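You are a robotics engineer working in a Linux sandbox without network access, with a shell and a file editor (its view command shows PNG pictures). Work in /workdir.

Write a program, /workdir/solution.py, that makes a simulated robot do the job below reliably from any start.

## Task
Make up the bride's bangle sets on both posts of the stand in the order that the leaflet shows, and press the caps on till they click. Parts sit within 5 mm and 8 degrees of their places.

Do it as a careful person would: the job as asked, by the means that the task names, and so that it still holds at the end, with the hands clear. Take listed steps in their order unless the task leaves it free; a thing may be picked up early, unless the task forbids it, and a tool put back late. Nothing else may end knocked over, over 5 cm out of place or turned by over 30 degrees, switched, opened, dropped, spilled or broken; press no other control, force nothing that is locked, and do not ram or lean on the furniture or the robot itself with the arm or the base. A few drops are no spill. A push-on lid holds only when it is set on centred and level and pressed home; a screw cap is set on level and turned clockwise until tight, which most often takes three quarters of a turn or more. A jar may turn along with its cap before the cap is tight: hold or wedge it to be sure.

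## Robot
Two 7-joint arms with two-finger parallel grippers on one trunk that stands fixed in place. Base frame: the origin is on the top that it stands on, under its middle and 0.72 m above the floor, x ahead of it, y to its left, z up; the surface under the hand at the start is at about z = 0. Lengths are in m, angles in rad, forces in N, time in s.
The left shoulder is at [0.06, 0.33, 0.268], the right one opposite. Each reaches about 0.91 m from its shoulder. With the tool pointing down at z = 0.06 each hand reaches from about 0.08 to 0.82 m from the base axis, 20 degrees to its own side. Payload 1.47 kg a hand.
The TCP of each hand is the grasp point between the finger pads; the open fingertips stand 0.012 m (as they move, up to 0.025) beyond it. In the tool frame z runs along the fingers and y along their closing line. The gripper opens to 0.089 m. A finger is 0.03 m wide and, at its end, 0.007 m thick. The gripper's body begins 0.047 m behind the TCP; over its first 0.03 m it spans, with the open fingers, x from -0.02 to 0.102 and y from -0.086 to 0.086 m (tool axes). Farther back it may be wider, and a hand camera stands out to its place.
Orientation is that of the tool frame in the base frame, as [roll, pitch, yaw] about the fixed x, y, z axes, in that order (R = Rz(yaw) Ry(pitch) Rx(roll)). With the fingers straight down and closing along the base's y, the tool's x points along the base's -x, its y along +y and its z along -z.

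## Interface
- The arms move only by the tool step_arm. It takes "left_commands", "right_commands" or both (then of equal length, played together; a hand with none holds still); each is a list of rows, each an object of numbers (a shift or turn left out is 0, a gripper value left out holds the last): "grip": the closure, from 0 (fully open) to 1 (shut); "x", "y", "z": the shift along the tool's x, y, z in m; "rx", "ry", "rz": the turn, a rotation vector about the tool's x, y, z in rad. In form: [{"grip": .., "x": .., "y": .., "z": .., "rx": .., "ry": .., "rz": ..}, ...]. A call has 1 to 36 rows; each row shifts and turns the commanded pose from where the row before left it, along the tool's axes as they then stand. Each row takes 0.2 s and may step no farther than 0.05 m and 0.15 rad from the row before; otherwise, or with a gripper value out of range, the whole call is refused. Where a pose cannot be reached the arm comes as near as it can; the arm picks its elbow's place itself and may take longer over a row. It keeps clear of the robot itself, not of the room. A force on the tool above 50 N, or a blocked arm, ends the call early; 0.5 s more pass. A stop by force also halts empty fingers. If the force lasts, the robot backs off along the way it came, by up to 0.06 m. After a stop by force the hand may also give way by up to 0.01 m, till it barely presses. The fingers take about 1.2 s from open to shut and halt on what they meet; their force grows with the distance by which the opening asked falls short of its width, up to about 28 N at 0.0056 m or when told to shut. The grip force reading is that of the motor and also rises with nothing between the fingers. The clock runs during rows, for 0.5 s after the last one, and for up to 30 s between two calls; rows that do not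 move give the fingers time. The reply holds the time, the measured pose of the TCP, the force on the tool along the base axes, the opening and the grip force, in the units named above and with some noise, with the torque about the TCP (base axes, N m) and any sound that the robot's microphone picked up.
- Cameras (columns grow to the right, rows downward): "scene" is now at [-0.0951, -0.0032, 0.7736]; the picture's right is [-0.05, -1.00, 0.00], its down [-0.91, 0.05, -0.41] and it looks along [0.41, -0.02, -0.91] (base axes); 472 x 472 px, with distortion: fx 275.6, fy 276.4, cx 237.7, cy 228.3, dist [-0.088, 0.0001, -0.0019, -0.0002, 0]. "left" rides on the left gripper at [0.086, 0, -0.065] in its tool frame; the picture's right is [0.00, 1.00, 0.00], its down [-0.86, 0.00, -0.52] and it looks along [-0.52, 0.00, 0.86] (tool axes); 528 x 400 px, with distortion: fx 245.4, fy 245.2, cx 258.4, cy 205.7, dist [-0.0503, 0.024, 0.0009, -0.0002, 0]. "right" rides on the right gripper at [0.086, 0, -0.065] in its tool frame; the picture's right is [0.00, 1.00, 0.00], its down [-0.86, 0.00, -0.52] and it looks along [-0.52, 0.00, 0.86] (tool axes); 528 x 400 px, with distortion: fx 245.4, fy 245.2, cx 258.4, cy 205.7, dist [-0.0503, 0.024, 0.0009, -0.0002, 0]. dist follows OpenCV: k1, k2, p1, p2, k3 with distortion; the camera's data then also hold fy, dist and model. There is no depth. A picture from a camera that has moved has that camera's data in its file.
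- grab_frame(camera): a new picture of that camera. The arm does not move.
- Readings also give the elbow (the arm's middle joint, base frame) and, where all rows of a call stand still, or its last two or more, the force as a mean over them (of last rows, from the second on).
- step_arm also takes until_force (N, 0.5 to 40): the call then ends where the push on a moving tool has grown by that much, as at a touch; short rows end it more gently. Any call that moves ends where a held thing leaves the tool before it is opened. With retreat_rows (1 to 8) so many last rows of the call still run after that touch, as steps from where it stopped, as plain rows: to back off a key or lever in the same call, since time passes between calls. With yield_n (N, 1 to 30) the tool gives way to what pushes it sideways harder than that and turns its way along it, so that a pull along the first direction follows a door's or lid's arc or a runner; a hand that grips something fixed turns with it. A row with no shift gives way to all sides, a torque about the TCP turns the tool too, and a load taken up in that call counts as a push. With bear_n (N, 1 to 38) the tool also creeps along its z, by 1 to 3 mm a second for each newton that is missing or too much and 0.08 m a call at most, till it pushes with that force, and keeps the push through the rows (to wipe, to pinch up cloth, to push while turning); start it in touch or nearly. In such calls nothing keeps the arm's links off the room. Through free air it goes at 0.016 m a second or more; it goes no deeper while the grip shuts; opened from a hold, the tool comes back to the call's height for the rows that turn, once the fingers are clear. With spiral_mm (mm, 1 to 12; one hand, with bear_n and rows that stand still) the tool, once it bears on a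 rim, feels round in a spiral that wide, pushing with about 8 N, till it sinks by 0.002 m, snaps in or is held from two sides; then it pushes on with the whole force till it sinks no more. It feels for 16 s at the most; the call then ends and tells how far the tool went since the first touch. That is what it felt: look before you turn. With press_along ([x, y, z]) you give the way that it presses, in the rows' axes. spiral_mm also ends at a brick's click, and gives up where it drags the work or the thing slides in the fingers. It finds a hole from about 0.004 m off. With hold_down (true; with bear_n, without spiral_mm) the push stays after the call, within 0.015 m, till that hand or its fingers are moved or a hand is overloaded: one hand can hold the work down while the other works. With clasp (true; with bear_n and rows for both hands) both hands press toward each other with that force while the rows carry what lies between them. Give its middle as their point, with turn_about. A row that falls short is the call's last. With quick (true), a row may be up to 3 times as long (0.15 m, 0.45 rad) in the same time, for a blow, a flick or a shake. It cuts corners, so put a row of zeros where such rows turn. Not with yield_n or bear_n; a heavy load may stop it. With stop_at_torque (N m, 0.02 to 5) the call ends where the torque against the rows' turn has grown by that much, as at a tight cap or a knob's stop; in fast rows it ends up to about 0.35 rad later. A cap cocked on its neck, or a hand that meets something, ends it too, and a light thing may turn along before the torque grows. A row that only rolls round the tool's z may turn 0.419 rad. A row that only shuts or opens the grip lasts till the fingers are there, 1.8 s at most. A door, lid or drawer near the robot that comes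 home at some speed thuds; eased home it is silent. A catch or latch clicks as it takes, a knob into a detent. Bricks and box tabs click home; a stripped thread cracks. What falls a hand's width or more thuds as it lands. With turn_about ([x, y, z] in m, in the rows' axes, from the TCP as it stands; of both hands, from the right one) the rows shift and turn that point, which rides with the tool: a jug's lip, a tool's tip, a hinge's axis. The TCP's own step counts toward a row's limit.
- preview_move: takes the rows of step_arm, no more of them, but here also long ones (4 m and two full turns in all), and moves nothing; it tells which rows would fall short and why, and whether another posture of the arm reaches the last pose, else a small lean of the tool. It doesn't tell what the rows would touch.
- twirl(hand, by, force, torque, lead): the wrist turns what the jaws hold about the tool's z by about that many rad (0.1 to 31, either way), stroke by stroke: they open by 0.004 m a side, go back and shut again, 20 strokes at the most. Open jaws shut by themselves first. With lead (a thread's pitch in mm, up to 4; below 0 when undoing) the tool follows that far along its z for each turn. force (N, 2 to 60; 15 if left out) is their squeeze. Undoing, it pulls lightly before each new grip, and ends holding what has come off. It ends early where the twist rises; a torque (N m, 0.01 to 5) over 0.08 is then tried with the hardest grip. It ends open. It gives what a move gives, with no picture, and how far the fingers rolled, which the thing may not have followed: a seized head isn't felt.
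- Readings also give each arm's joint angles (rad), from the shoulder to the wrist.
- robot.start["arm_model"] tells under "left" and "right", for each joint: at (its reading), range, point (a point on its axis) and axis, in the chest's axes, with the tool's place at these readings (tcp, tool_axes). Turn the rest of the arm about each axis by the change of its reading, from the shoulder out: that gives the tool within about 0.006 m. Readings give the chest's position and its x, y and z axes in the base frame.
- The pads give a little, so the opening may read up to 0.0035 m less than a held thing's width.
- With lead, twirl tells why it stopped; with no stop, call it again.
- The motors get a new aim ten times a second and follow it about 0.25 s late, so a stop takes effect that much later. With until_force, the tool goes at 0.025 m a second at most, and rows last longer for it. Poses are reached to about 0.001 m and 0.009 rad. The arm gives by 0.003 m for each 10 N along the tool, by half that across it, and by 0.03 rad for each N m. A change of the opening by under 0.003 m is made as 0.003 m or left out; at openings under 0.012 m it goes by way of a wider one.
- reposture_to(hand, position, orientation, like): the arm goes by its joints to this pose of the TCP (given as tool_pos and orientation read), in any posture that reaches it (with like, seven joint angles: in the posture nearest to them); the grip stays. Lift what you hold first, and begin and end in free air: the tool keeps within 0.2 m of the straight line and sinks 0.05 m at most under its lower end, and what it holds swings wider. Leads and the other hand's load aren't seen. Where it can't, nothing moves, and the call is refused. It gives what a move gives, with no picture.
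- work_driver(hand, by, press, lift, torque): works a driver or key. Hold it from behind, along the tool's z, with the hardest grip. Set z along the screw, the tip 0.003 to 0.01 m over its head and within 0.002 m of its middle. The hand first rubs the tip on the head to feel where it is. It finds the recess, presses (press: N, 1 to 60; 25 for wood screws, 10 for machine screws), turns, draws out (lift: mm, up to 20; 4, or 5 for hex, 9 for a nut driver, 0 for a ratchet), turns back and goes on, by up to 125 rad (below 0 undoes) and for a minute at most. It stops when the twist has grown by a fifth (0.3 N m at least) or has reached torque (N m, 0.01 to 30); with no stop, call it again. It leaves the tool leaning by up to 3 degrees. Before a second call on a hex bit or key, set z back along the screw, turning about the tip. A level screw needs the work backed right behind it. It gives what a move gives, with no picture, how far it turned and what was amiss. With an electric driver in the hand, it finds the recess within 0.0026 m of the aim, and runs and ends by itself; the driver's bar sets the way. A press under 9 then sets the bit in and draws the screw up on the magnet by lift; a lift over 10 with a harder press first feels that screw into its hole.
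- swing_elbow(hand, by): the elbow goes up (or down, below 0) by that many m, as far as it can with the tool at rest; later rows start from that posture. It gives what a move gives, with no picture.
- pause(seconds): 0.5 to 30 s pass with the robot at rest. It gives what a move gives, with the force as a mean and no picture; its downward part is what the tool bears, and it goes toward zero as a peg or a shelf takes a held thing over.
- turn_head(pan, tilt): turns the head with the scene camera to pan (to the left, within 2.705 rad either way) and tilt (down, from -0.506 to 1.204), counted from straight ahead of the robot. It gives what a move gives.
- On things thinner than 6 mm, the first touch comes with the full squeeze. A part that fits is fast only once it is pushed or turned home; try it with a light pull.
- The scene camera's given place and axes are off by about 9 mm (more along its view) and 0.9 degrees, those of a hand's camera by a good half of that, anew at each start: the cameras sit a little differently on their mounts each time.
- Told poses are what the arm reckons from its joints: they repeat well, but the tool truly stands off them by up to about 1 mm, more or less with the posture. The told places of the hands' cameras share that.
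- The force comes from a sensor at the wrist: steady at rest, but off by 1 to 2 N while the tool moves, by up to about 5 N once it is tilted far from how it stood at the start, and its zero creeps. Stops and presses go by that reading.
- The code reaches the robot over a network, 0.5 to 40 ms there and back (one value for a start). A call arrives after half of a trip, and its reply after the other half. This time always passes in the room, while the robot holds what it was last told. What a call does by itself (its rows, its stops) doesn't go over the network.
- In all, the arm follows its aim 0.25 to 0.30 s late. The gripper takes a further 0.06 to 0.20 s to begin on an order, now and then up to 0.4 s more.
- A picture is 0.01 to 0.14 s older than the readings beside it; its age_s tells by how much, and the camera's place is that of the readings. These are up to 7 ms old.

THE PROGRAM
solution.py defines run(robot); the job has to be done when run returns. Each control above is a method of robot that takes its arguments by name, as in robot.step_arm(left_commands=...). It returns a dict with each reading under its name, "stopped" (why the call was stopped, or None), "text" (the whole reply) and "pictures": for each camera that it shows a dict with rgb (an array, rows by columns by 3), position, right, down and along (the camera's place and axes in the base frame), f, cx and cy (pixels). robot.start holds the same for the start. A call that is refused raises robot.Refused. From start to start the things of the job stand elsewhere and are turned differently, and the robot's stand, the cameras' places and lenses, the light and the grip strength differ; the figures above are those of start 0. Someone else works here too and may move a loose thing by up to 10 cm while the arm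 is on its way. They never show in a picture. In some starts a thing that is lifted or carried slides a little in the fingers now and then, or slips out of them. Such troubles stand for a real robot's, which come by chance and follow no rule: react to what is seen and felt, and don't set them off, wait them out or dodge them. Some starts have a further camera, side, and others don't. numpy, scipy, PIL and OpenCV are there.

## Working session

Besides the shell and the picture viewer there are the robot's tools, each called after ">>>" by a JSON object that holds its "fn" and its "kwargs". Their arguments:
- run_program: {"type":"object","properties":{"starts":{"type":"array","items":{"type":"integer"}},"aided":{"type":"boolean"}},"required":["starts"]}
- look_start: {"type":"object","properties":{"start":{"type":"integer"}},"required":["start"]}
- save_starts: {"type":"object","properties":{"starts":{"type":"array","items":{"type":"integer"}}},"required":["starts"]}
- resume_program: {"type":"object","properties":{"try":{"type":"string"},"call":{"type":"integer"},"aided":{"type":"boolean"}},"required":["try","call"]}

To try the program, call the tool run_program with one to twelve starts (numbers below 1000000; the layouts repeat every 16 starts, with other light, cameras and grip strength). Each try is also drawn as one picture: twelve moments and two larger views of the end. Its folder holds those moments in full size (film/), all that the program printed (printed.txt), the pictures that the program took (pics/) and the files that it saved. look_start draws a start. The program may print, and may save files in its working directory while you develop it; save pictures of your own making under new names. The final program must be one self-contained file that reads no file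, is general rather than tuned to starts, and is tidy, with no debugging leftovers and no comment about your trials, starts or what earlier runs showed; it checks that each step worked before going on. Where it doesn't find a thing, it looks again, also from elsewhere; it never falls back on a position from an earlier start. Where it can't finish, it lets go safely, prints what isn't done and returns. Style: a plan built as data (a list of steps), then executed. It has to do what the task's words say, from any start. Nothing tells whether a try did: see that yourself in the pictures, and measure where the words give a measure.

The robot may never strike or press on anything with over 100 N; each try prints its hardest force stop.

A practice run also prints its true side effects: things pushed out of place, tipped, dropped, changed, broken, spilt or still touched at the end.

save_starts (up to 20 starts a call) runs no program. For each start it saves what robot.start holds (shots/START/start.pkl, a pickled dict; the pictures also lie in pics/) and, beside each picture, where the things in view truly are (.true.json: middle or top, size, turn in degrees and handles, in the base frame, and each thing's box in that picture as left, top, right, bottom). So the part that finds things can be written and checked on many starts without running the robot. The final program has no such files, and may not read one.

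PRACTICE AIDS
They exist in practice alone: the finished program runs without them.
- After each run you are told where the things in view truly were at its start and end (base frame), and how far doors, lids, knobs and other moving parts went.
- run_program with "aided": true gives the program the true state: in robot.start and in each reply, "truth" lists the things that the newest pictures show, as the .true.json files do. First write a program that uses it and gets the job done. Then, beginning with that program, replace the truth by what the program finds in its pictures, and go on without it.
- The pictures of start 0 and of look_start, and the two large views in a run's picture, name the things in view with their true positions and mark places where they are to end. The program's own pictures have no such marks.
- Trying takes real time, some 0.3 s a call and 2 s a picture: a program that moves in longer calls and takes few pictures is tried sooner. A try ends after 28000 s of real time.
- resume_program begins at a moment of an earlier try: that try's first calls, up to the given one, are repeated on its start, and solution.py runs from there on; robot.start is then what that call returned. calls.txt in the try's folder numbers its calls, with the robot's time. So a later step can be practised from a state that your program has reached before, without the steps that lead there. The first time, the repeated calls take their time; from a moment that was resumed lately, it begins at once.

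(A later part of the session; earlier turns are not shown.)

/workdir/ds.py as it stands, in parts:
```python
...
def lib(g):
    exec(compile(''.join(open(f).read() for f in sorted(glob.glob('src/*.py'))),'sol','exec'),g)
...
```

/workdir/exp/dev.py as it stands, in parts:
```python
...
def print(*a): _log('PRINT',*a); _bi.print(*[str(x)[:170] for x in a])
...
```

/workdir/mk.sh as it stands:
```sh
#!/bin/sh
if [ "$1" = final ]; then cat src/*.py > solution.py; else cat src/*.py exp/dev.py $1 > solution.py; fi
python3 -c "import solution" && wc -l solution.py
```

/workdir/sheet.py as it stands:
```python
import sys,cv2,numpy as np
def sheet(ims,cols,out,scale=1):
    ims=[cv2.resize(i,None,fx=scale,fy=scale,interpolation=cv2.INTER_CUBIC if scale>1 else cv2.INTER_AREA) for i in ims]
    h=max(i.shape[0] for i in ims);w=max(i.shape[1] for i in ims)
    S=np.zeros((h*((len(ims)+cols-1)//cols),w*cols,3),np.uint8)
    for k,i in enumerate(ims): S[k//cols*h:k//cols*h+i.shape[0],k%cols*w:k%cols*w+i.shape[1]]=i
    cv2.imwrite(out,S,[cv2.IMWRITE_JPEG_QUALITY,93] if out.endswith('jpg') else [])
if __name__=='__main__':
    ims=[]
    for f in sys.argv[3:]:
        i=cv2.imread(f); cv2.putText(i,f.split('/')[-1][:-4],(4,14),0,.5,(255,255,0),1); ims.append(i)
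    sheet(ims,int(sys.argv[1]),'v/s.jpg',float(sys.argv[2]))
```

```bash
cd /workdir && cat src/e_job.py
```

```text
# ---------------------------------------------------------------- looking for things

class Scout:
    """Takes the hand cameras to where they see the stand, the leaflet and the parts."""

    def __init__(self, rig):
        self.rig, self.bench = rig, rig.bench
        self.doubtful = []          # round spots that did not look like a part lying flat

    def views_around(self):
        """Pictures from where the arms stand: as they are, with the wrists rolled and with the head turned."""
        rig = self.rig
        for camera in HANDS + ("scene",):
            yield rig.look(camera)
        for hand in reversed(HANDS):
            for roll in np.linspace(-2.5, 2.5, 6):
                sweep = np.linspace(rig.joints(hand), np.append(rig.joints(hand)[:6], roll), 20)
                gaps = rig.space(hand).gap(sweep)
                if gaps.min() > min(gaps[0] - 0.005, 0.01):
                    rig.reposture(hand, sweep[-1])
                    yield rig.look(hand)
        if "head pan, tilt" in rig.state:
            for pan in (-0.9, 0.0, 0.9):
                rig.call("turn_head", pan=pan, tilt=1.0)
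                yield rig.look("scene")

    def find_stand(self):
        for view in self.views_around():
            fill, posts = spot_posts(view)
            if fill > 0.6:
                self.bench.posts, self.bench.middle = posts, posts.mean(0)
                try:
                    return self.look_down_on_stand(HANDS)
                except Trouble:
                    self.bench.middle = None
        raise Trouble("the stand is nowhere to be seen")

    def calibrate_cameras(self):
        """Circle the stand with each hand that reaches it, to learn how its camera sits."""
        rig, bench = self.rig, self.bench
        leans = np.array([0, -0.2, 0.2])
        for hand in sorted(set(HANDS) - set(rig.mounts), key=lambda h: norm(rig.pose(h)[0] - bench.middle)):
            away = bench.middle - rig.arms[hand].shoulder
            views = []
            for turn, z in ((0, 0.29), (-0.7, 0.18), (-2.1, 0.18), (0.7, 0.18), (2.1, 0.18)):
                axes = tool_down(np.arctan2(away[1], away[0]) + turn, leans)
                way = rig.best_way([hand], np.tile(at_height(bench.posts.mean(0), z), (3, 1)), axes, 20 * abs(leans))
                if way:
                    rig.reach(hand, way[2])
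                    views.append(rig.look(hand))
            if len(views) < 4:
                continue
            try:
                rig.mounts[hand], bench.posts = calibrate(views, bench.posts)
            except Trouble:
                self.look_down_on_stand([hand])
                raise
            if norm(bench.posts.mean(0) - bench.middle) < 0.04:
                bench.middle = bench.posts.mean(0)
        if not rig.mounts:
            raise Trouble("neither hand reaches the stand")

    def look_down_on_stand(self, hands):
        """Find both posts anew from high above where they were, with the hand turned every way if need be."""
        above = at_height(self.bench.posts.mean(0), 0.3)
        for headings in (HEADINGS[::2], *HEADINGS.reshape(4, -1)):
            way = self.rig.best_way(hands, np.tile(above, (len(headings), 1)), tool_down(headings))
            if way:
                self.rig.reach(way[0], way[2])
                posts = fit_posts(self.rig.look(way[0]), self.bench.posts)
                if posts is not None:
                    self.bench.posts = posts
                    return
        raise Trouble("the posts are not where they were seen")

    def sight_post(self, hand, view, post):
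        """Bring the stand's place up to date from a view of one post; returns whether that view showed it."""
        match, foot, _ = fit_post(view, self.bench.posts[post], 0.008)
        if match > GOOD_MATCH:
            self.bench.posts = self.bench.posts + foot - self.bench.posts[post]
            return True
        self.look_down_on_stand([hand])
        return False

    def look_from(self, hands, positions, axes, extra_cost=0.0):
        """A picture from the easiest of some tool poses."""
        way = self.rig.best_way(hands, positions, axes, extra_cost)
        if not way:
            raise Trouble("no hand reaches a place to look from")
        self.rig.reach(way[0], way[2])
        return self.rig.look(way[0])

    def look_at_stack(self, hand, post):
        """A picture of a post from the side and above."""
        headings, leans = grid(HEADINGS, (0, -0.2)).reshape(-1, 2).T
        axes = tool_down(headings, leans)
        for _ in range(2):
            eyes = self.bench.posts[post] + 0.125 * rot(2, headings)[:, :, 0]
            positions = (eyes - axes @ CAMERA) * (1, 1, 0) + 0.165 * UP
            turn = 1 - axes[:, :, 0] @ self.rig.pose(hand)[1][:, 0]
            view = self.look_from([hand], positions, axes, 2 * turn)
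            if self.sight_post(hand, view, post):
                return view
        raise Trouble("the post's top cannot be seen")

    def find_leaflet(self):
        """Look for the leaflet behind the stand, from several sides if need be."""
        bench = self.bench
        for side in (0, 0.3, -0.3):
            sides = side + np.array([0, -0.2, 0.2, -0.4, 0.4])
            axes = tool_down(np.pi + sides, -0.73)
            eyes = bench.middle + (0.29, 0, 0.33) - 0.31 * rot(2, sides)[:, :, 0]
            view = self.look_from(self.rig.mounts, eyes - axes @ CAMERA, axes, 3 * abs(sides - side))
            pose, match = fit_leaflet(view, bench.middle + (0.25, 0, 0), (0.09, 0.2, 0.27), CARD_AND_PLAN)
            if match > 0.5:
                bench.leaflet = pose
                return
        raise Trouble("the leaflet is nowhere to be seen")

    def read_leaflet(self):
        """The order of the bangles, once two pictures from close by agree on it."""
        self.find_leaflet()
        leaflet, readings = self.bench.leaflet, []
        sides, leans = grid((0, -0.2, 0.2), (-0.5, -0.35, -0.65)).reshape(-1, 2).T
        axes = tool_down(np.pi + leaflet[2] + sides, leans)
        for distance, side in ((0.19, 0), (0.21, 0), (0.21, -0.2), (0.21, 0.2), (0.24, 0)):
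            eyes = on_leaflet(leaflet, np.array([[0.58, 0.28]])) - distance * axes @ unit(np.array([-0.3, 0, 1]))
            awkward = 5 * abs(sides - side) + 3 * abs(leans + 0.5)
            view = self.look_from(self.rig.mounts, eyes - axes @ CAMERA, axes, awkward)
            pose, match = fit_leaflet(view, leaflet, (0, 0, 0), UPPER_PANELS)
            order = read_order(view, pose) if match > 0.25 else None
            if order and order in readings:
                return order
            readings.append(order)
        raise Trouble("the leaflet cannot be read")

    def look_for_parts(self, hand, aim=np.inf):
        """Take a picture from where the hand is, and note the parts in it; aim is what the fingers point at."""
        rig, bench = self.rig, self.bench
        view = rig.look(hand)
        spots = round_spots(view, 0.0)
        spots = spots[(rig.in_sight(view, spots) | (norm(spots - aim) < 0.02))
                      & (spots[:, 1] < bench.middle[1] + bench.TO_THE_LEFT + 0.1)]
        seen = [identify(view, spot) for spot in spots]
        self.doubtful += [spot for spot, part in zip(spots, seen)
                          if not part and all(norm(spot - other) > 0.05 for other in self.doubtful)]
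        bench.note([part for part in seen if part],
                   [part for part in bench.parts if rig.in_sight(view, part.foot[None], 0.008)[0]])
        return view

    def search(self, wanted):
        """Look over the bench, where most of it is unsearched first, till the wanted parts are all found."""
        rig, bench = self.rig, self.bench
        unsearched, eyes, axes = bench.cells(0.03), bench.cells(0.11) + 0.36 * UP, tool_down(HEADINGS[::3])
        untried = np.ones((len(eyes), len(axes)), bool) & (bench.gap(eyes) > 0.05)[:, None]
        gains = None
        while Counter(wanted) - Counter(part.kind for part in bench.parts):
            if gains is None:
                gains = np.array([(in_field(eye, axes, unsearched) & rig.unblocked(eye, unsearched, 0.012)).sum(1)
                                  for eye in eyes])
            gains = gains * untried
            if gains.max() < 1:
                return False
            best = np.argsort(-gains, axis=None)[:min(16, np.count_nonzero(gains))]
            i, j = np.unravel_index(best, gains.shape)
            way = rig.best_way(rig.mounts, eyes[i] - axes[j] @ CAMERA, axes[j], -4 * gains[i, j] / gains.max())
            if way:
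                hand, k, track = way
                untried[i[k], j[k]], gains = False, None
                rig.reach(hand, track)
                view = self.look_for_parts(hand)
                aslant = unit(view.eye - unsearched)[:, 2] < 0.97
                unsearched = unsearched[~(aslant & rig.in_sight(view, unsearched, 0.01))]
            else:
                untried[i, j] = False
        return True

    def find_stray(self, kind, place):
        """A part near a place that does not lie flat on the bench, by pictures from three sides; or None."""
        views, turns = [], np.linspace(-1.2, 1.2, 9)
        for side in (0.4, 2.5, 4.6):
            axes, eye = tool_down(side + turns), place + 0.1 * rot(2, side)[:, 0] + 0.3 * UP
            with suppress(Trouble):
                views.append(self.look_from(self.rig.mounts, eye - axes @ CAMERA, axes, 2 * abs(turns)))
        return fit_stray(views, kind, place, self.bench.posts) if len(views) > 1 else None


def in_field(eye, axes, points):
    """For each tool orientation, which points a hand camera at the eye would show well, above the fingers."""
    x, y, z = np.moveaxis((points - eye) @ axes, -1, 0)
    return (x < -0.02 * z) & (x > -0.7 * z) & (np.abs(y) < 0.75 * z - 0.4 * x) & (np.hypot(x, y) > 0.26 * z)


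# ---------------------------------------------------------------- handling the parts

HEADINGS = np.arange(24) * np.pi / 12
LEANS = (0.0, -0.2, 0.2, -0.4, 0.4, -0.55, 0.6, 0.8)
HOVER, CARRY_HEIGHT = 0.14, 0.14
DEEPEST = 0.05                      # a held bangle goes no lower on its post: the palm would meet the pin


@dataclass(frozen=True)
class Grip:
    width: float                    # of the part, where it is held
    aside: float                    # of the part's middle from the TCP, along the closing line
    tips: float                     # height of the fingertips above the part's foot
    wide: float                     # the openings to come with, to squeeze with and to let go with
    tight: float
    loose: float

    def hold(self, lean):
        tips = np.array([0, self.aside, tip_reach(self.width)])
        return np.append(tips - (self.tips + 0.008 * abs(np.sin(lean))) * UP @ tool_down(0, lean), lean)


BY_KNOB = Grip(2 * KNOB_RADIUS, 0.0, 0.013, 0.050, 0.010, 0.045)
ACROSS = Grip(2 * BANGLE_OUTER, 0.0, 0.003, 0.078, 0.052, 0.074)
BY_WALL = [Grip(0.007, aside, 0.003, 0.028, 0.0, 0.028) for aside in (-0.027, 0.027)]     # out of a tight place


@dataclass
class Load:
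    hand: str
    kind: str
    grip: Grip
    hold: np.ndarray


class Handler:
    """Picks the parts up and puts them on the posts, one at a time."""

    def __init__(self, scout):
        self.scout, self.rig, self.bench = scout, scout.rig, scout.bench
        self.load = None
        self.carrier = None         # the hand that took this step's part, till that is back on the bench
        self.rescues = 0
        self.rng = np.random.default_rng(0)

    def seat(self, kind, post):
        """How low a held part's foot goes on the post."""
        return POST_TOP if kind == "cap" else max(self.bench.stack_top(post), DEEPEST) + 0.001

    def ways_down(self, load, part):
        """Ways to a loose part, along the fingers; after a failure, others than the last."""
        axes = part.tilt @ tool_down(HEADINGS, load.hold[3])
        space = self.rig.space(load.hand, load.grip.wide, False, alone=True, but_part=part)
        return space.approaches(part.foot - axes @ load.hold[:3], axes, part.failures * self.rng.random(len(axes)),
                                [-HOVER * axes[:, :, 2]])

    def ways_on(self, load, post):
        """Ways onto a post: from a place where the camera sees its top, across and then straight down."""
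        axes, foot = tool_down(HEADINGS, load.hold[3]), at_height(self.bench.posts[post], self.seat(load.kind, post))
        positions = foot - axes @ load.hold[:3]
        lifts = np.tile((CARRY_HEIGHT - foot[2]) * UP, (len(axes), 1))
        eyes, sight_lines = positions + lifts + axes @ CAMERA, axes @ (-0.22, 0, 1)
        aims = eyes + sight_lines * (POST_TOP - eyes[:, 2:]) / sight_lines[:, 2:]
        space = self.rig.space(load.hand, load.grip.width, True, alone=True, but_post=post)
        return space.approaches(positions, axes, np.zeros(len(axes)), [lifts, (foot - aims) * (1, 1, 0)])

    def choose_grasp(self, part, post=None):
        """The best (load, way) to take a part, so that it can go onto the post if one is given; or None."""
        grips = [BY_KNOB] if part.kind == "cap" else [ACROSS] + (BY_WALL if post is None else [])
        best_cost, best = np.inf, None
        for lean, hand, grip in product(LEANS, self.rig.mounts, grips):
            if best_cost < 8 * abs(lean) + 2.5:
                break
            load = Load(hand, part.kind, grip, grip.hold(lean))
            down = self.ways_down(load, part)
            onward = down if post is None or not down else self.ways_on(load, post)
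            if onward:
                cost = down[0][0] + onward[0][0] + 8 * abs(lean) + part.failures * self.rng.random()
                if cost < best_cost:
                    best_cost, best = cost, (load, down[0])
        return best

    def bring(self, kind, post):
        """Put a part of this kind on the post: the one in the hand, if that will do."""
        if self.load and (self.load.kind != kind or self.load.grip in BY_WALL):
            self.set_down()
        if not self.load:
            self.carrier = None
            self.fetch(kind, post)
        self.put_on(post)

    def fetch(self, kind, post):
        """Pick up a part for a post. One that cannot go there as it lies is first moved to a better place."""
        scout = self.scout
        if not (scout.search([kind]) or any(self.rescue(kind, spot, post) for spot in scout.doubtful[:-4:-1])):
            raise Trouble(f"no {kind} part is to be seen")
        for _ in range(2):
            parts = sorted((part for part in self.bench.parts if part.kind == kind),
                           key=lambda part: 0.2 * part.failures + norm(part.foot - self.bench.posts[post]))
            for part in parts:
                grasp = self.choose_grasp(part, post)
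                if grasp:
                    return self.pick(part, *grasp)
            if not any(self.relocate(part, post) for part in parts):
                break
        raise Trouble(f"no {kind} part is within reach")

    def rescue(self, kind, place, post):
        """Lay out a part that rests on something near a place; returns whether there was one."""
        stray = self.scout.find_stray(kind, place)
        if stray:
            stray.failures = self.rescues
            self.rescues += 1
            if not self.relocate(stray, post):
                raise Trouble(f"the {kind} part has come to rest out of reach")
        return stray is not None

    def relocate(self, part, post):
        """Move a part to a place from where it can go onto the post; returns whether it was within reach."""
        grasp = self.choose_grasp(part)
        if grasp:
            self.pick(part, *grasp)
            self.set_down(post)
        return grasp is not None

    def look_again(self, part, load):
        """Make sure, from right above it, that a part on the bench is what and where it was thought to be."""
        planned = part.foot
        self.scout.look_for_parts(load.hand, planned)
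        if part.foot is planned and part in self.bench.parts:
            self.bench.parts.remove(part)
        if part not in self.bench.parts or part.kind != load.kind or norm(part.foot - planned) > 0.008:
            raise Trouble(f"the {load.kind} part is not where it was seen")

    def pick(self, part, load, way):
        rig, hand, on_bench = self.rig, load.hand, part in self.bench.parts
        axes = part.tilt @ tool_down(HEADINGS[way[1]], load.hold[3])
        part.failures += 1
        rig.grip(hand, load.grip.wide)
        rig.reach(hand, way[2])
        if on_bench:
            self.look_again(part, load)
        position = part.foot - axes @ load.hold[:3]
        try:
            rig.move_freely(hand, position - 0.03 * axes[:, 2], axes)
            rig.move(hand, position, axes, step=0.005, rest=1, until_force=4)
            if norm(rig.pose(hand)[0] - position) > 0.003:
                raise Trouble("the fingers met something on their way down")
            rig.grip(hand, load.grip.tight)
            reached, axes_reached = rig.pose(hand)
            load.hold[[0, 2]] = (part.foot - reached) @ axes_reached[:, [0, 2]]
            self.take(load)
            self.bench.parts = [other for other in self.bench.parts if other is not part]
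            self.check_grip()
            if not on_bench:
                rig.rise(hand, reached[2] + 0.025)
        finally:
            rig.move_freely(hand, position - HOVER * axes[:, 2], axes)

    def take(self, load):
        self.load, self.carrier = load, load.hand
        self.rig.loaded[load.hand], self.rig.clicked = True, False

    def let_go(self):
        load, self.load = self.load, None
        self.rig.loaded[load.hand] = False
        self.rig.grip(load.hand, load.grip.loose)

    def check_grip(self):
        load = self.load
        if abs(self.rig.opening(load.hand) + 0.001 - load.grip.width) > 0.004:
            self.let_go()
            raise Trouble(f"the {load.kind} part is not in the fingers")

    def set_down(self, post=None):
        """Lay the held part on a free place; if a post is given, on one from where it can go onto that."""
        rig, bench, load = self.rig, self.bench, self.load
        places = bench.cells(0.06)
        places = places[(bench.gap(places) > 0.07) & (fixture_gap(places, rig.feet) > 0.1)]
        for place in sorted(places, key=lambda place: norm(place - bench.posts.mean(0)))[:25]:
            part = Part(Counter({load.kind: 100}), place)
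            ways = self.ways_down(load, part)
            if ways and (post is None or self.choose_grasp(part, post)):
                break
        else:
            raise Trouble(f"no free place for the {load.kind} part")
        axes = tool_down(HEADINGS[ways[0][1]], load.hold[3])
        position = place - axes @ load.hold[:3]
        rig.reach(load.hand, ways[0][2])
        try:
            rig.move_freely(load.hand, position - 0.03 * axes[:, 2], axes)
            rig.move(load.hand, position, axes, step=0.004, until_force=4)
            self.check_grip()
            self.let_go()
            bench.parts.append(part)
        finally:
            rig.move_freely(load.hand, position - HOVER * axes[:, 2], axes)

    def line_up(self, post):
        """Bring the held part level and centred over the post, by a picture that shows both."""
        rig, load = self.rig, self.load
        for _ in range(3):
            self.check_grip()
            ways = self.ways_on(load, post)
            if not ways:
                break
            rig.reach(load.hand, ways[0][2])
            self.check_grip()
            view, before = rig.look(load.hand), load.hold
            hold, match = fit_held(view, load.kind, rig.pose(load.hand), before)
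            if match < 0.42:
                break
            load.hold = hold
            seen = load.kind if load.kind == "cap" else bangle_colour(view, *self.held_pose(), view.white())
            if seen != load.kind:
                load.kind = seen
                break
            if self.scout.sight_post(load.hand, view, post) and abs(hold[3] - before[3]) < 0.1:
                axes = tool_down(HEADINGS[ways[0][1]], hold[3])
                for z in (CARRY_HEIGHT - 0.005, PIN_TOP + 0.006):
                    rig.move_freely(load.hand, at_height(self.bench.posts[post], z) - axes @ hold[:3], axes, rest=1)
                return axes
        self.set_down()
        raise Trouble("the part has to be taken anew")

    def held_pose(self):
        return held_pose(self.rig.pose(self.load.hand), self.load.hold)

    def put_on(self, post):
        """Lower the held part onto the post and let go of it, but only once it has gone down."""
        rig, load = self.rig, self.load
        axes = self.line_up(post)
        seat = self.seat(load.kind, post)
        position = at_height(self.bench.posts[post], seat) - axes @ load.hold[:3]
        try:
            if load.kind == "cap":
                rig.move(load.hand, position, axes, step=0.002, until_force=3)
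                self.check_grip()
                rig.press(load.hand, 9)
                if self.held_pose()[0][2] > seat + 0.007:
                    rig.press(load.hand, 12, spiral_mm=3)
                if self.held_pose()[0][2] < seat + 0.007:
                    self.press_till_click(load.hand)
            else:
                rig.move(load.hand, position, axes, step=0.004, until_force=6, yield_n=2)
            self.check_grip()
            if self.held_pose()[0][2] > seat + 0.007 and not rig.clicked:
                raise Trouble(f"the {load.kind} part does not go down")
            self.let_go()
        finally:
            rig.rise(load.hand)

    def press_till_click(self, hand):
        for force in (19, 28, 38, 38):
            if not self.rig.clicked:
                self.rig.press(hand, force)

    def push_down(self, hand, post, opening, height, till_click=False):
        """Push on what is on a post with the fingertips, from the given height on; returns how low they got."""
        rig = self.rig
        headings, leans = grid(HEADINGS, (0, -0.2, 0.2)).reshape(-1, 2).T
        axes = tool_down(headings, leans)
        positions = at_height(self.bench.posts[post], height) - tip_reach(opening) * axes[:, :, 2]
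        lifts = np.tile((0.15 - height) * UP, (len(axes), 1))
        ways = rig.space(hand, opening, alone=True, but_post=post).approaches(positions, axes, 20 * abs(leans), [lifts])
        if not ways:
            raise Trouble("the post is out of reach")
        _, k, track = ways[0]
        rig.grip(hand, opening)
        rig.reach(hand, track)
        try:
            rig.move(hand, positions[k], axes[k], step=0.004, until_force=6, yield_n=3)
            if till_click:
                self.press_till_click(hand)
            return rig.pose(hand)[0][2] - positions[k, 2] + height
        finally:
            rig.rise(hand)


# ---------------------------------------------------------------- the plan

@dataclass
class Step:
    title: str
    action: Callable
    arguments: tuple = ()
    tries: int = 3


class Job:
    """The steps of the job. Each one raises Trouble unless it has seen or felt that it worked."""

    def __init__(self, robot):
        self.bench = Bench()
        self.rig = Rig(robot, self.bench)
        self.scout = Scout(self.rig)
        self.handler = Handler(self.scout)
        self.order = []

    def plan(self):
        posts = list(enumerate(("right", "left")))
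        return [Step("find the stand", self.scout.find_stand),
                Step("calibrate the hand cameras", self.scout.calibrate_cameras),
                Step("read the leaflet", self.read_leaflet),
                Step("find the parts", self.find_parts),
                *(Step(f"thread bangle {layer + 1} onto the {side} post", self.thread, (layer, post), tries=10)
                  for layer in range(LAYERS) for post, side in posts),
                *(Step(f"press a cap onto the {side} post", self.cap, (post,), tries=10) for post, side in posts)]

    def ending(self):
        return [Step("put down what is held", self.put_down), Step("take the hands clear", self.clear_hands)]

    def read_leaflet(self):
        self.order = self.scout.read_leaflet()
        print("The leaflet shows, from the bottom up:", ", ".join(self.order))

    def find_parts(self):
        if not self.scout.search(2 * (self.order + ["cap"])):
            print("Not all parts are in sight yet; they will be looked for again in their turn.")

    def thread(self, layer, post):
        self.add(self.order[layer], post, self.bangle_is_on)

    def cap(self, post):
        self.add("cap", post, self.cap_is_on)

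    def add(self, kind, post, is_on):
        """Put a part on a post. One that left the fingers in an earlier try is first looked for at the stand."""
        handler = self.handler
        astray = handler.carrier and not handler.load
        if not astray or handler.rescue(kind, self.bench.posts.mean(0), post) or not is_on(post):
            handler.bring(kind, post)
            if not is_on(post):
                raise Trouble(f"the {kind} part is not on the post")
        self.bench.stacks[post].append(kind)
        handler.carrier = None

    def bangle_is_on(self, post):
        """Whether the next bangle is on the post; one that has caught on its way down is pushed on."""
        bench, hand = self.bench, self.handler.carrier
        top = bench.stack_top(post) + HEIGHT[self.order[len(bench.stacks[post])]]
        view = self.scout.look_at_stack(hand, post)
        excess = stack_height(view, bench.posts[post]) - min(top, POST_SHOULDER)
        if excess > 0.008:
            lowest = max(top, DEEPEST)
            if self.handler.push_down(hand, post, 2 * BANGLE_INNER + 0.002, lowest) > lowest + 0.004:
                raise Trouble("the bangle sticks on the post")
        return excess > -0.007

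    def cap_is_on(self, post):
        """Whether a cap is on the post; one that has not clicked yet is pressed till it does."""
        hand = self.handler.carrier
        view = self.scout.look_at_stack(hand, post)
        if fit_post(view, self.bench.posts[post], 0.003)[2] != "cap":
            return False
        if not self.rig.clicked:
            self.handler.push_down(hand, post, 0.0, POST_TOP + HEIGHT["cap"], till_click=True)
        if not self.rig.clicked:
            raise Trouble("the cap has not clicked")
        return True

    def put_down(self):
        if self.handler.load:
            self.handler.check_grip()
            self.handler.set_down()

    def clear_hands(self):
        for hand in HANDS:
            self.rig.rise(hand, 0.24)


def execute(plan):
    """Carry out the steps in turn, each with its tries; returns those that are not done."""
    for number, step in enumerate(plan):
        for _ in range(step.tries):
            try:
                step.action(*step.arguments)
                break
            except Trouble as trouble:
                print(f"{step.title}: {trouble}")
        else:
            return plan[number:]
    return []


def run(robot):
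    job = Job(robot)
    undone = execute(job.plan()) + execute(job.ending())
    print("Not done: " + "; ".join(step.title for step in undone) if undone else "Both bangle sets are made up.")
```

```bash
cd /workdir && python3 - <<'E'
import glob,cv2,numpy as np
from ds import *
lib(globals())
F=sorted(glob.glob('runs/021_start12010/pics/*.png'),key=lambda f:int(f.split('/')[-1].split('_')[0]))[-22:-6]
ims=[]
for f in F:
    im=cv2.resize(cv2.imread(f),(352,266)); cv2.putText(im,f.split('/')[-1],(4,16),0,.6,(0,0,255),2); ims.append(im)
sheet(ims,4,'v/s.jpg')
E
sed -n 290,316p runs/021_start12010/calls.txt
```

```text
290 379.1 s step_arm
291 380.7 s step_arm
292 383.2 s reposture_to
293 384.7 s step_arm
294 384.7 s grab_frame
295 386.2 s step_arm
296 387.1 s step_arm
297 389.4 s step_arm
298 390.8 s step_arm
299 391.8 s step_arm
300 392.9 s reposture_to
301 393.6 s step_arm
302 393.6 s grab_frame
303 395.4 s step_arm
304 398.1 s reposture_to
305 398.8 s step_arm
306 398.8 s grab_frame
307 400.4 s step_arm
308 402.5 s step_arm
309 404.1 s step_arm
310 405.6 s step_arm
311 407.1 s step_arm
312 409.0 s reposture_to
313 410.6 s reposture_to
314 412.5 s reposture_to
315 414.0 s step_arm
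316 414.0 s grab_frame
```

View /workdir/v/s.jpg

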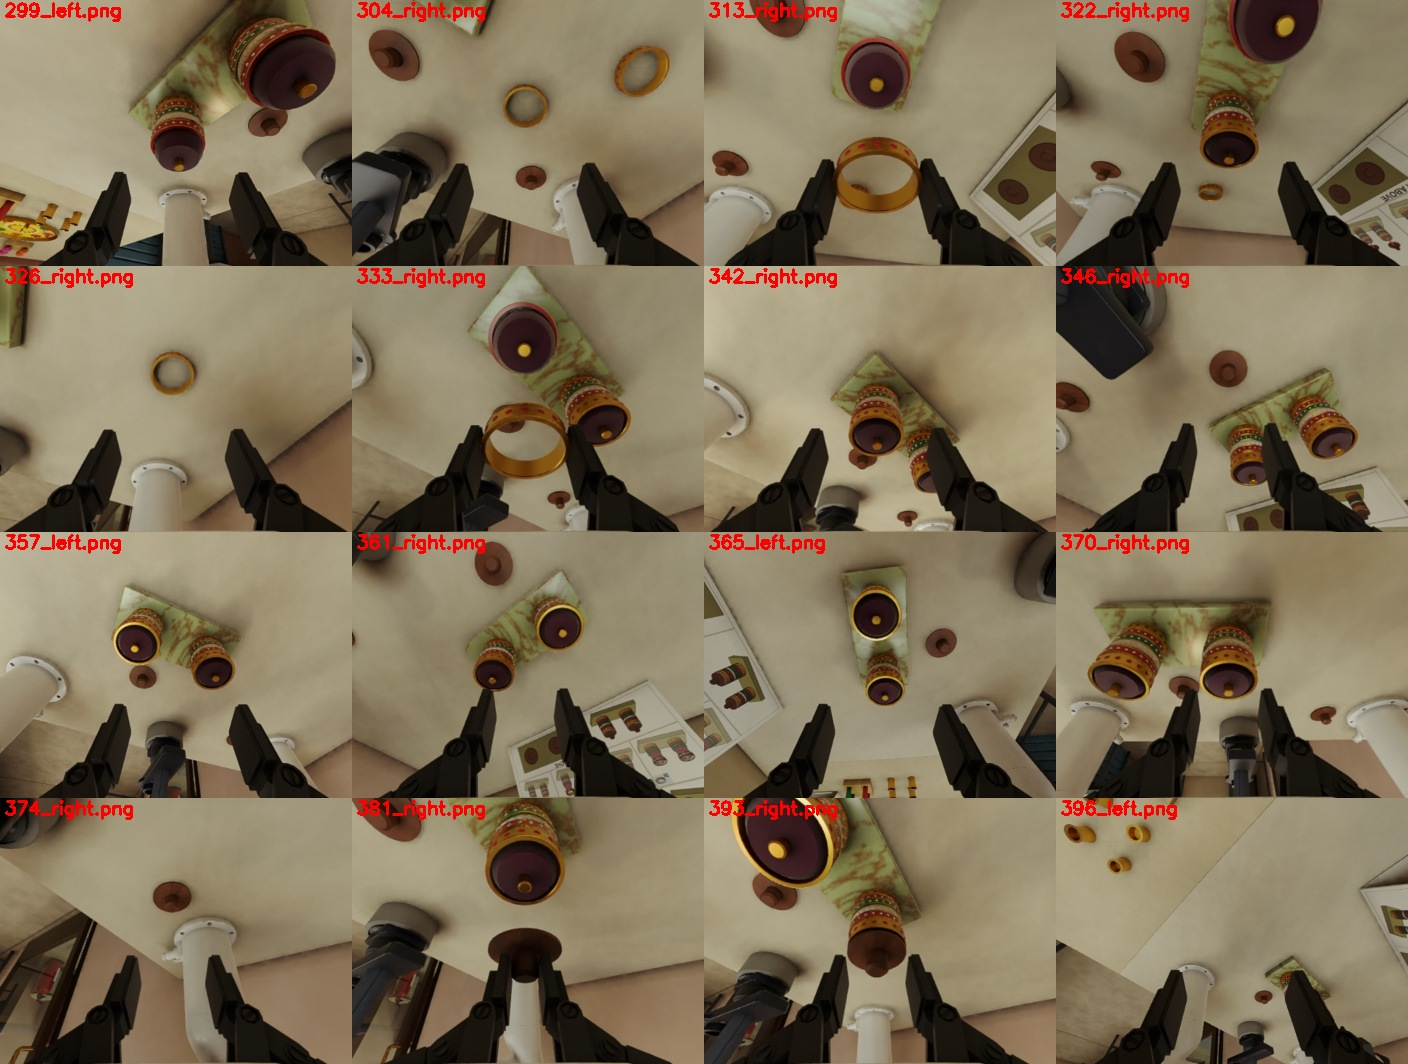

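```bash
cd /workdir && cp solution.py /tmp/final_021.py && cat > solution.py <<'E'
def run(robot):
    s = robot.start
    print({k: s[k] for k in ("time_s", "right_tool_pos", "right_grip_width", "right_finger_force", "stopped") if k in s})
    print(s.get("text", "")[:300])
E
```

```text
(no output)
```

>>> {"fn": "resume_program", "kwargs": {"try": "021_start12010", "call": 309}}

```text
start 12010: the program ran to its end; ended at 404 s after 0 calls; force stops 0; side effects: none; picture: runs/022_start12010/film.png
truly, at the start (base frame, m): kara bangle middle [0.05, 0.134, 0.008], turned 80.0 degrees; lac bangle middle [0.292, -0.132, 0.006], turned -115.0 degrees; lac bangle middle [0.323, 0.351, 0.006], turned -62.0 degrees; lac bangle middle [0.27, -0.36, 0.006], turned 117.0 degrees; lac bangle middle [0.443, 0.49, 0.006], turned 50.0 degrees; pearl bangle middle [0.415, -0.11, 0.006], turned 128.0 degrees; pearl bangle middle [0.388, 0.234, 0.006], turned 46.0 degrees; lac bangle middle [0.402, -0.01, 0.006], turned 166.0 degrees; lac bangle middle [0.079, 0.497, 0.006], turned -112.0 degrees; kara bangle middle [0.393, 0.096, 0.008], turned 137.0 degrees; kara bangle middle [0.296, -0.229, 0.008], turned -70.0 degrees; post cap middle [0.152, 0.06, 0.013], turned 102.0 degrees; post cap middle [0.056, -0.203, 0.013], turned 44.0 degrees; bridal bangle stand middle [0.275, 0.085, 0.057], turned -90.0 degrees; leaflet middle [0.631, 0.036, 0.133], turned -90.0 degrees; candle middle [0.385, 0.645, 0.039], turned 180.0 degrees
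truly, at the end (base frame, m): kara bangle middle [0.276, 0.143, 0.028], turned -144.0 degrees; lac bangle middle [0.275, 0.027, 0.078], turned -115.0 degrees; lac bangle middle [0.275, 0.143, 0.042], turned -107.0 degrees; lac bangle middle [0.276, 0.028, 0.054], turned 179.0 degrees; lac bangle middle [0.275, 0.143, 0.054], turned -25.0 degrees; pearl bangle middle [0.275, 0.026, 0.066], turned 143.0 degrees; pearl bangle middle [0.275, 0.143, 0.066], turned 30.0 degrees; lac bangle middle [0.275, 0.027, 0.042], turned -179.0 degrees; lac bangle middle [0.275, 0.144, 0.078], turned 174.0 degrees; kara bangle middle [0.274, 0.026, 0.028], turned -178.0 degrees; kara bangle middle [0.274, 0.143, 0.092], turned -55.0 degrees; post cap middle [0.158, 0.114, 0.013], turned 102.0 degrees; post cap middle [0.056, -0.203, 0.013], turned 44.0 degrees; bridal bangle stand middle [0.275, 0.085, 0.057], turned -90.0 degrees
{'time_s': 404.1, 'right_tool_pos': [0.1527, 0.0595, 0.0382], 'right_grip_width': 0.0099, 'right_finger_force': 0.0, 'stopped': None}
time_s: 404.1
left_tool_pos: [0.42, 0.3288, 0.3792]
left_orientation: [3.14, 0.002, -0.002]
left_force: [-0.3, 0.1, 0.1]
left_mean force: [-0.29, 0.14, 0.15]
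left_wrist_torque: [-0.01, -0.05, 0.0]
left_grip_width: 0.0744
left_finger_force: 0.0
left_joint angles: [0.014, -0.38, -0.009, 1.984, -0.002,
```

>>> {"fn": "resume_program", "kwargs": {"try": "021_start12010", "call": 310}}

```text
start 12010: the program ran to its end; ended at 406 s after 0 calls; force stops 0; side effects: none; picture: runs/023_start12010/film.png
truly, at the start (base frame, m): kara bangle middle [0.05, 0.134, 0.008], turned 80.0 degrees; lac bangle middle [0.292, -0.132, 0.006], turned -115.0 degrees; lac bangle middle [0.323, 0.351, 0.006], turned -62.0 degrees; lac bangle middle [0.27, -0.36, 0.006], turned 117.0 degrees; lac bangle middle [0.443, 0.49, 0.006], turned 50.0 degrees; pearl bangle middle [0.415, -0.11, 0.006], turned 128.0 degrees; pearl bangle middle [0.388, 0.234, 0.006], turned 46.0 degrees; lac bangle middle [0.402, -0.01, 0.006], turned 166.0 degrees; lac bangle middle [0.079, 0.497, 0.006], turned -112.0 degrees; kara bangle middle [0.393, 0.096, 0.008], turned 137.0 degrees; kara bangle middle [0.296, -0.229, 0.008], turned -70.0 degrees; post cap middle [0.152, 0.06, 0.013], turned 102.0 degrees; post cap middle [0.056, -0.203, 0.013], turned 44.0 degrees; bridal bangle stand middle [0.275, 0.085, 0.057], turned -90.0 degrees; leaflet middle [0.631, 0.036, 0.133], turned -90.0 degrees; candle middle [0.385, 0.645, 0.039], turned 180.0 degrees
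truly, at the end (base frame, m): kara bangle middle [0.276, 0.143, 0.028], turned -144.0 degrees; kara bangle middle [0.275, 0.027, 0.092], turned 44.0 degrees; lac bangle middle [0.275, 0.027, 0.078], turned -115.0 degrees; lac bangle middle [0.275, 0.143, 0.042], turned -107.0 degrees; lac bangle middle [0.276, 0.028, 0.054], turned 179.0 degrees; lac bangle middle [0.275, 0.143, 0.054], turned -25.0 degrees; pearl bangle middle [0.275, 0.026, 0.066], turned 143.0 degrees; pearl bangle middle [0.275, 0.143, 0.066], turned 30.0 degrees; lac bangle middle [0.275, 0.027, 0.042], turned -179.0 degrees; lac bangle middle [0.275, 0.144, 0.078], turned 174.0 degrees; kara bangle middle [0.274, 0.026, 0.028], turned -178.0 degrees; kara bangle middle [0.274, 0.143, 0.092], turned -55.0 degrees; post cap middle [0.158, 0.114, 0.013], turned 102.0 degrees; post cap middle [0.056, -0.203, 0.013], turned 44.0 degrees; bridal bangle stand middle [0.275, 0.085, 0.057], turned -90.0 degrees
{'time_s': 405.6, 'right_tool_pos': [0.1527, 0.0595, 0.0391], 'right_grip_width': 0.0451, 'right_finger_force': 0.0, 'stopped': None}
time_s: 405.6
left_tool_pos: [0.42, 0.3288, 0.3792]
left_orientation: [3.14, 0.002, -0.002]
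left_force: [-0.5, 0.2, 0.3]
left_mean force: [-0.33, 0.14, 0.16]
left_wrist_torque: [-0.02, -0.07, 0.0]
left_grip_width: 0.0744
left_finger_force: 0.0
left_joint angles: [0.014, -0.38, -0.009, 1.984, -0.002,
```

```bash
cd /workdir && ./mk.sh final && cmp solution.py /tmp/final_021.py && cmp solution.py runs/021_start12010/solution.py && echo restored
```

```text
1583 solution.py
restored
```

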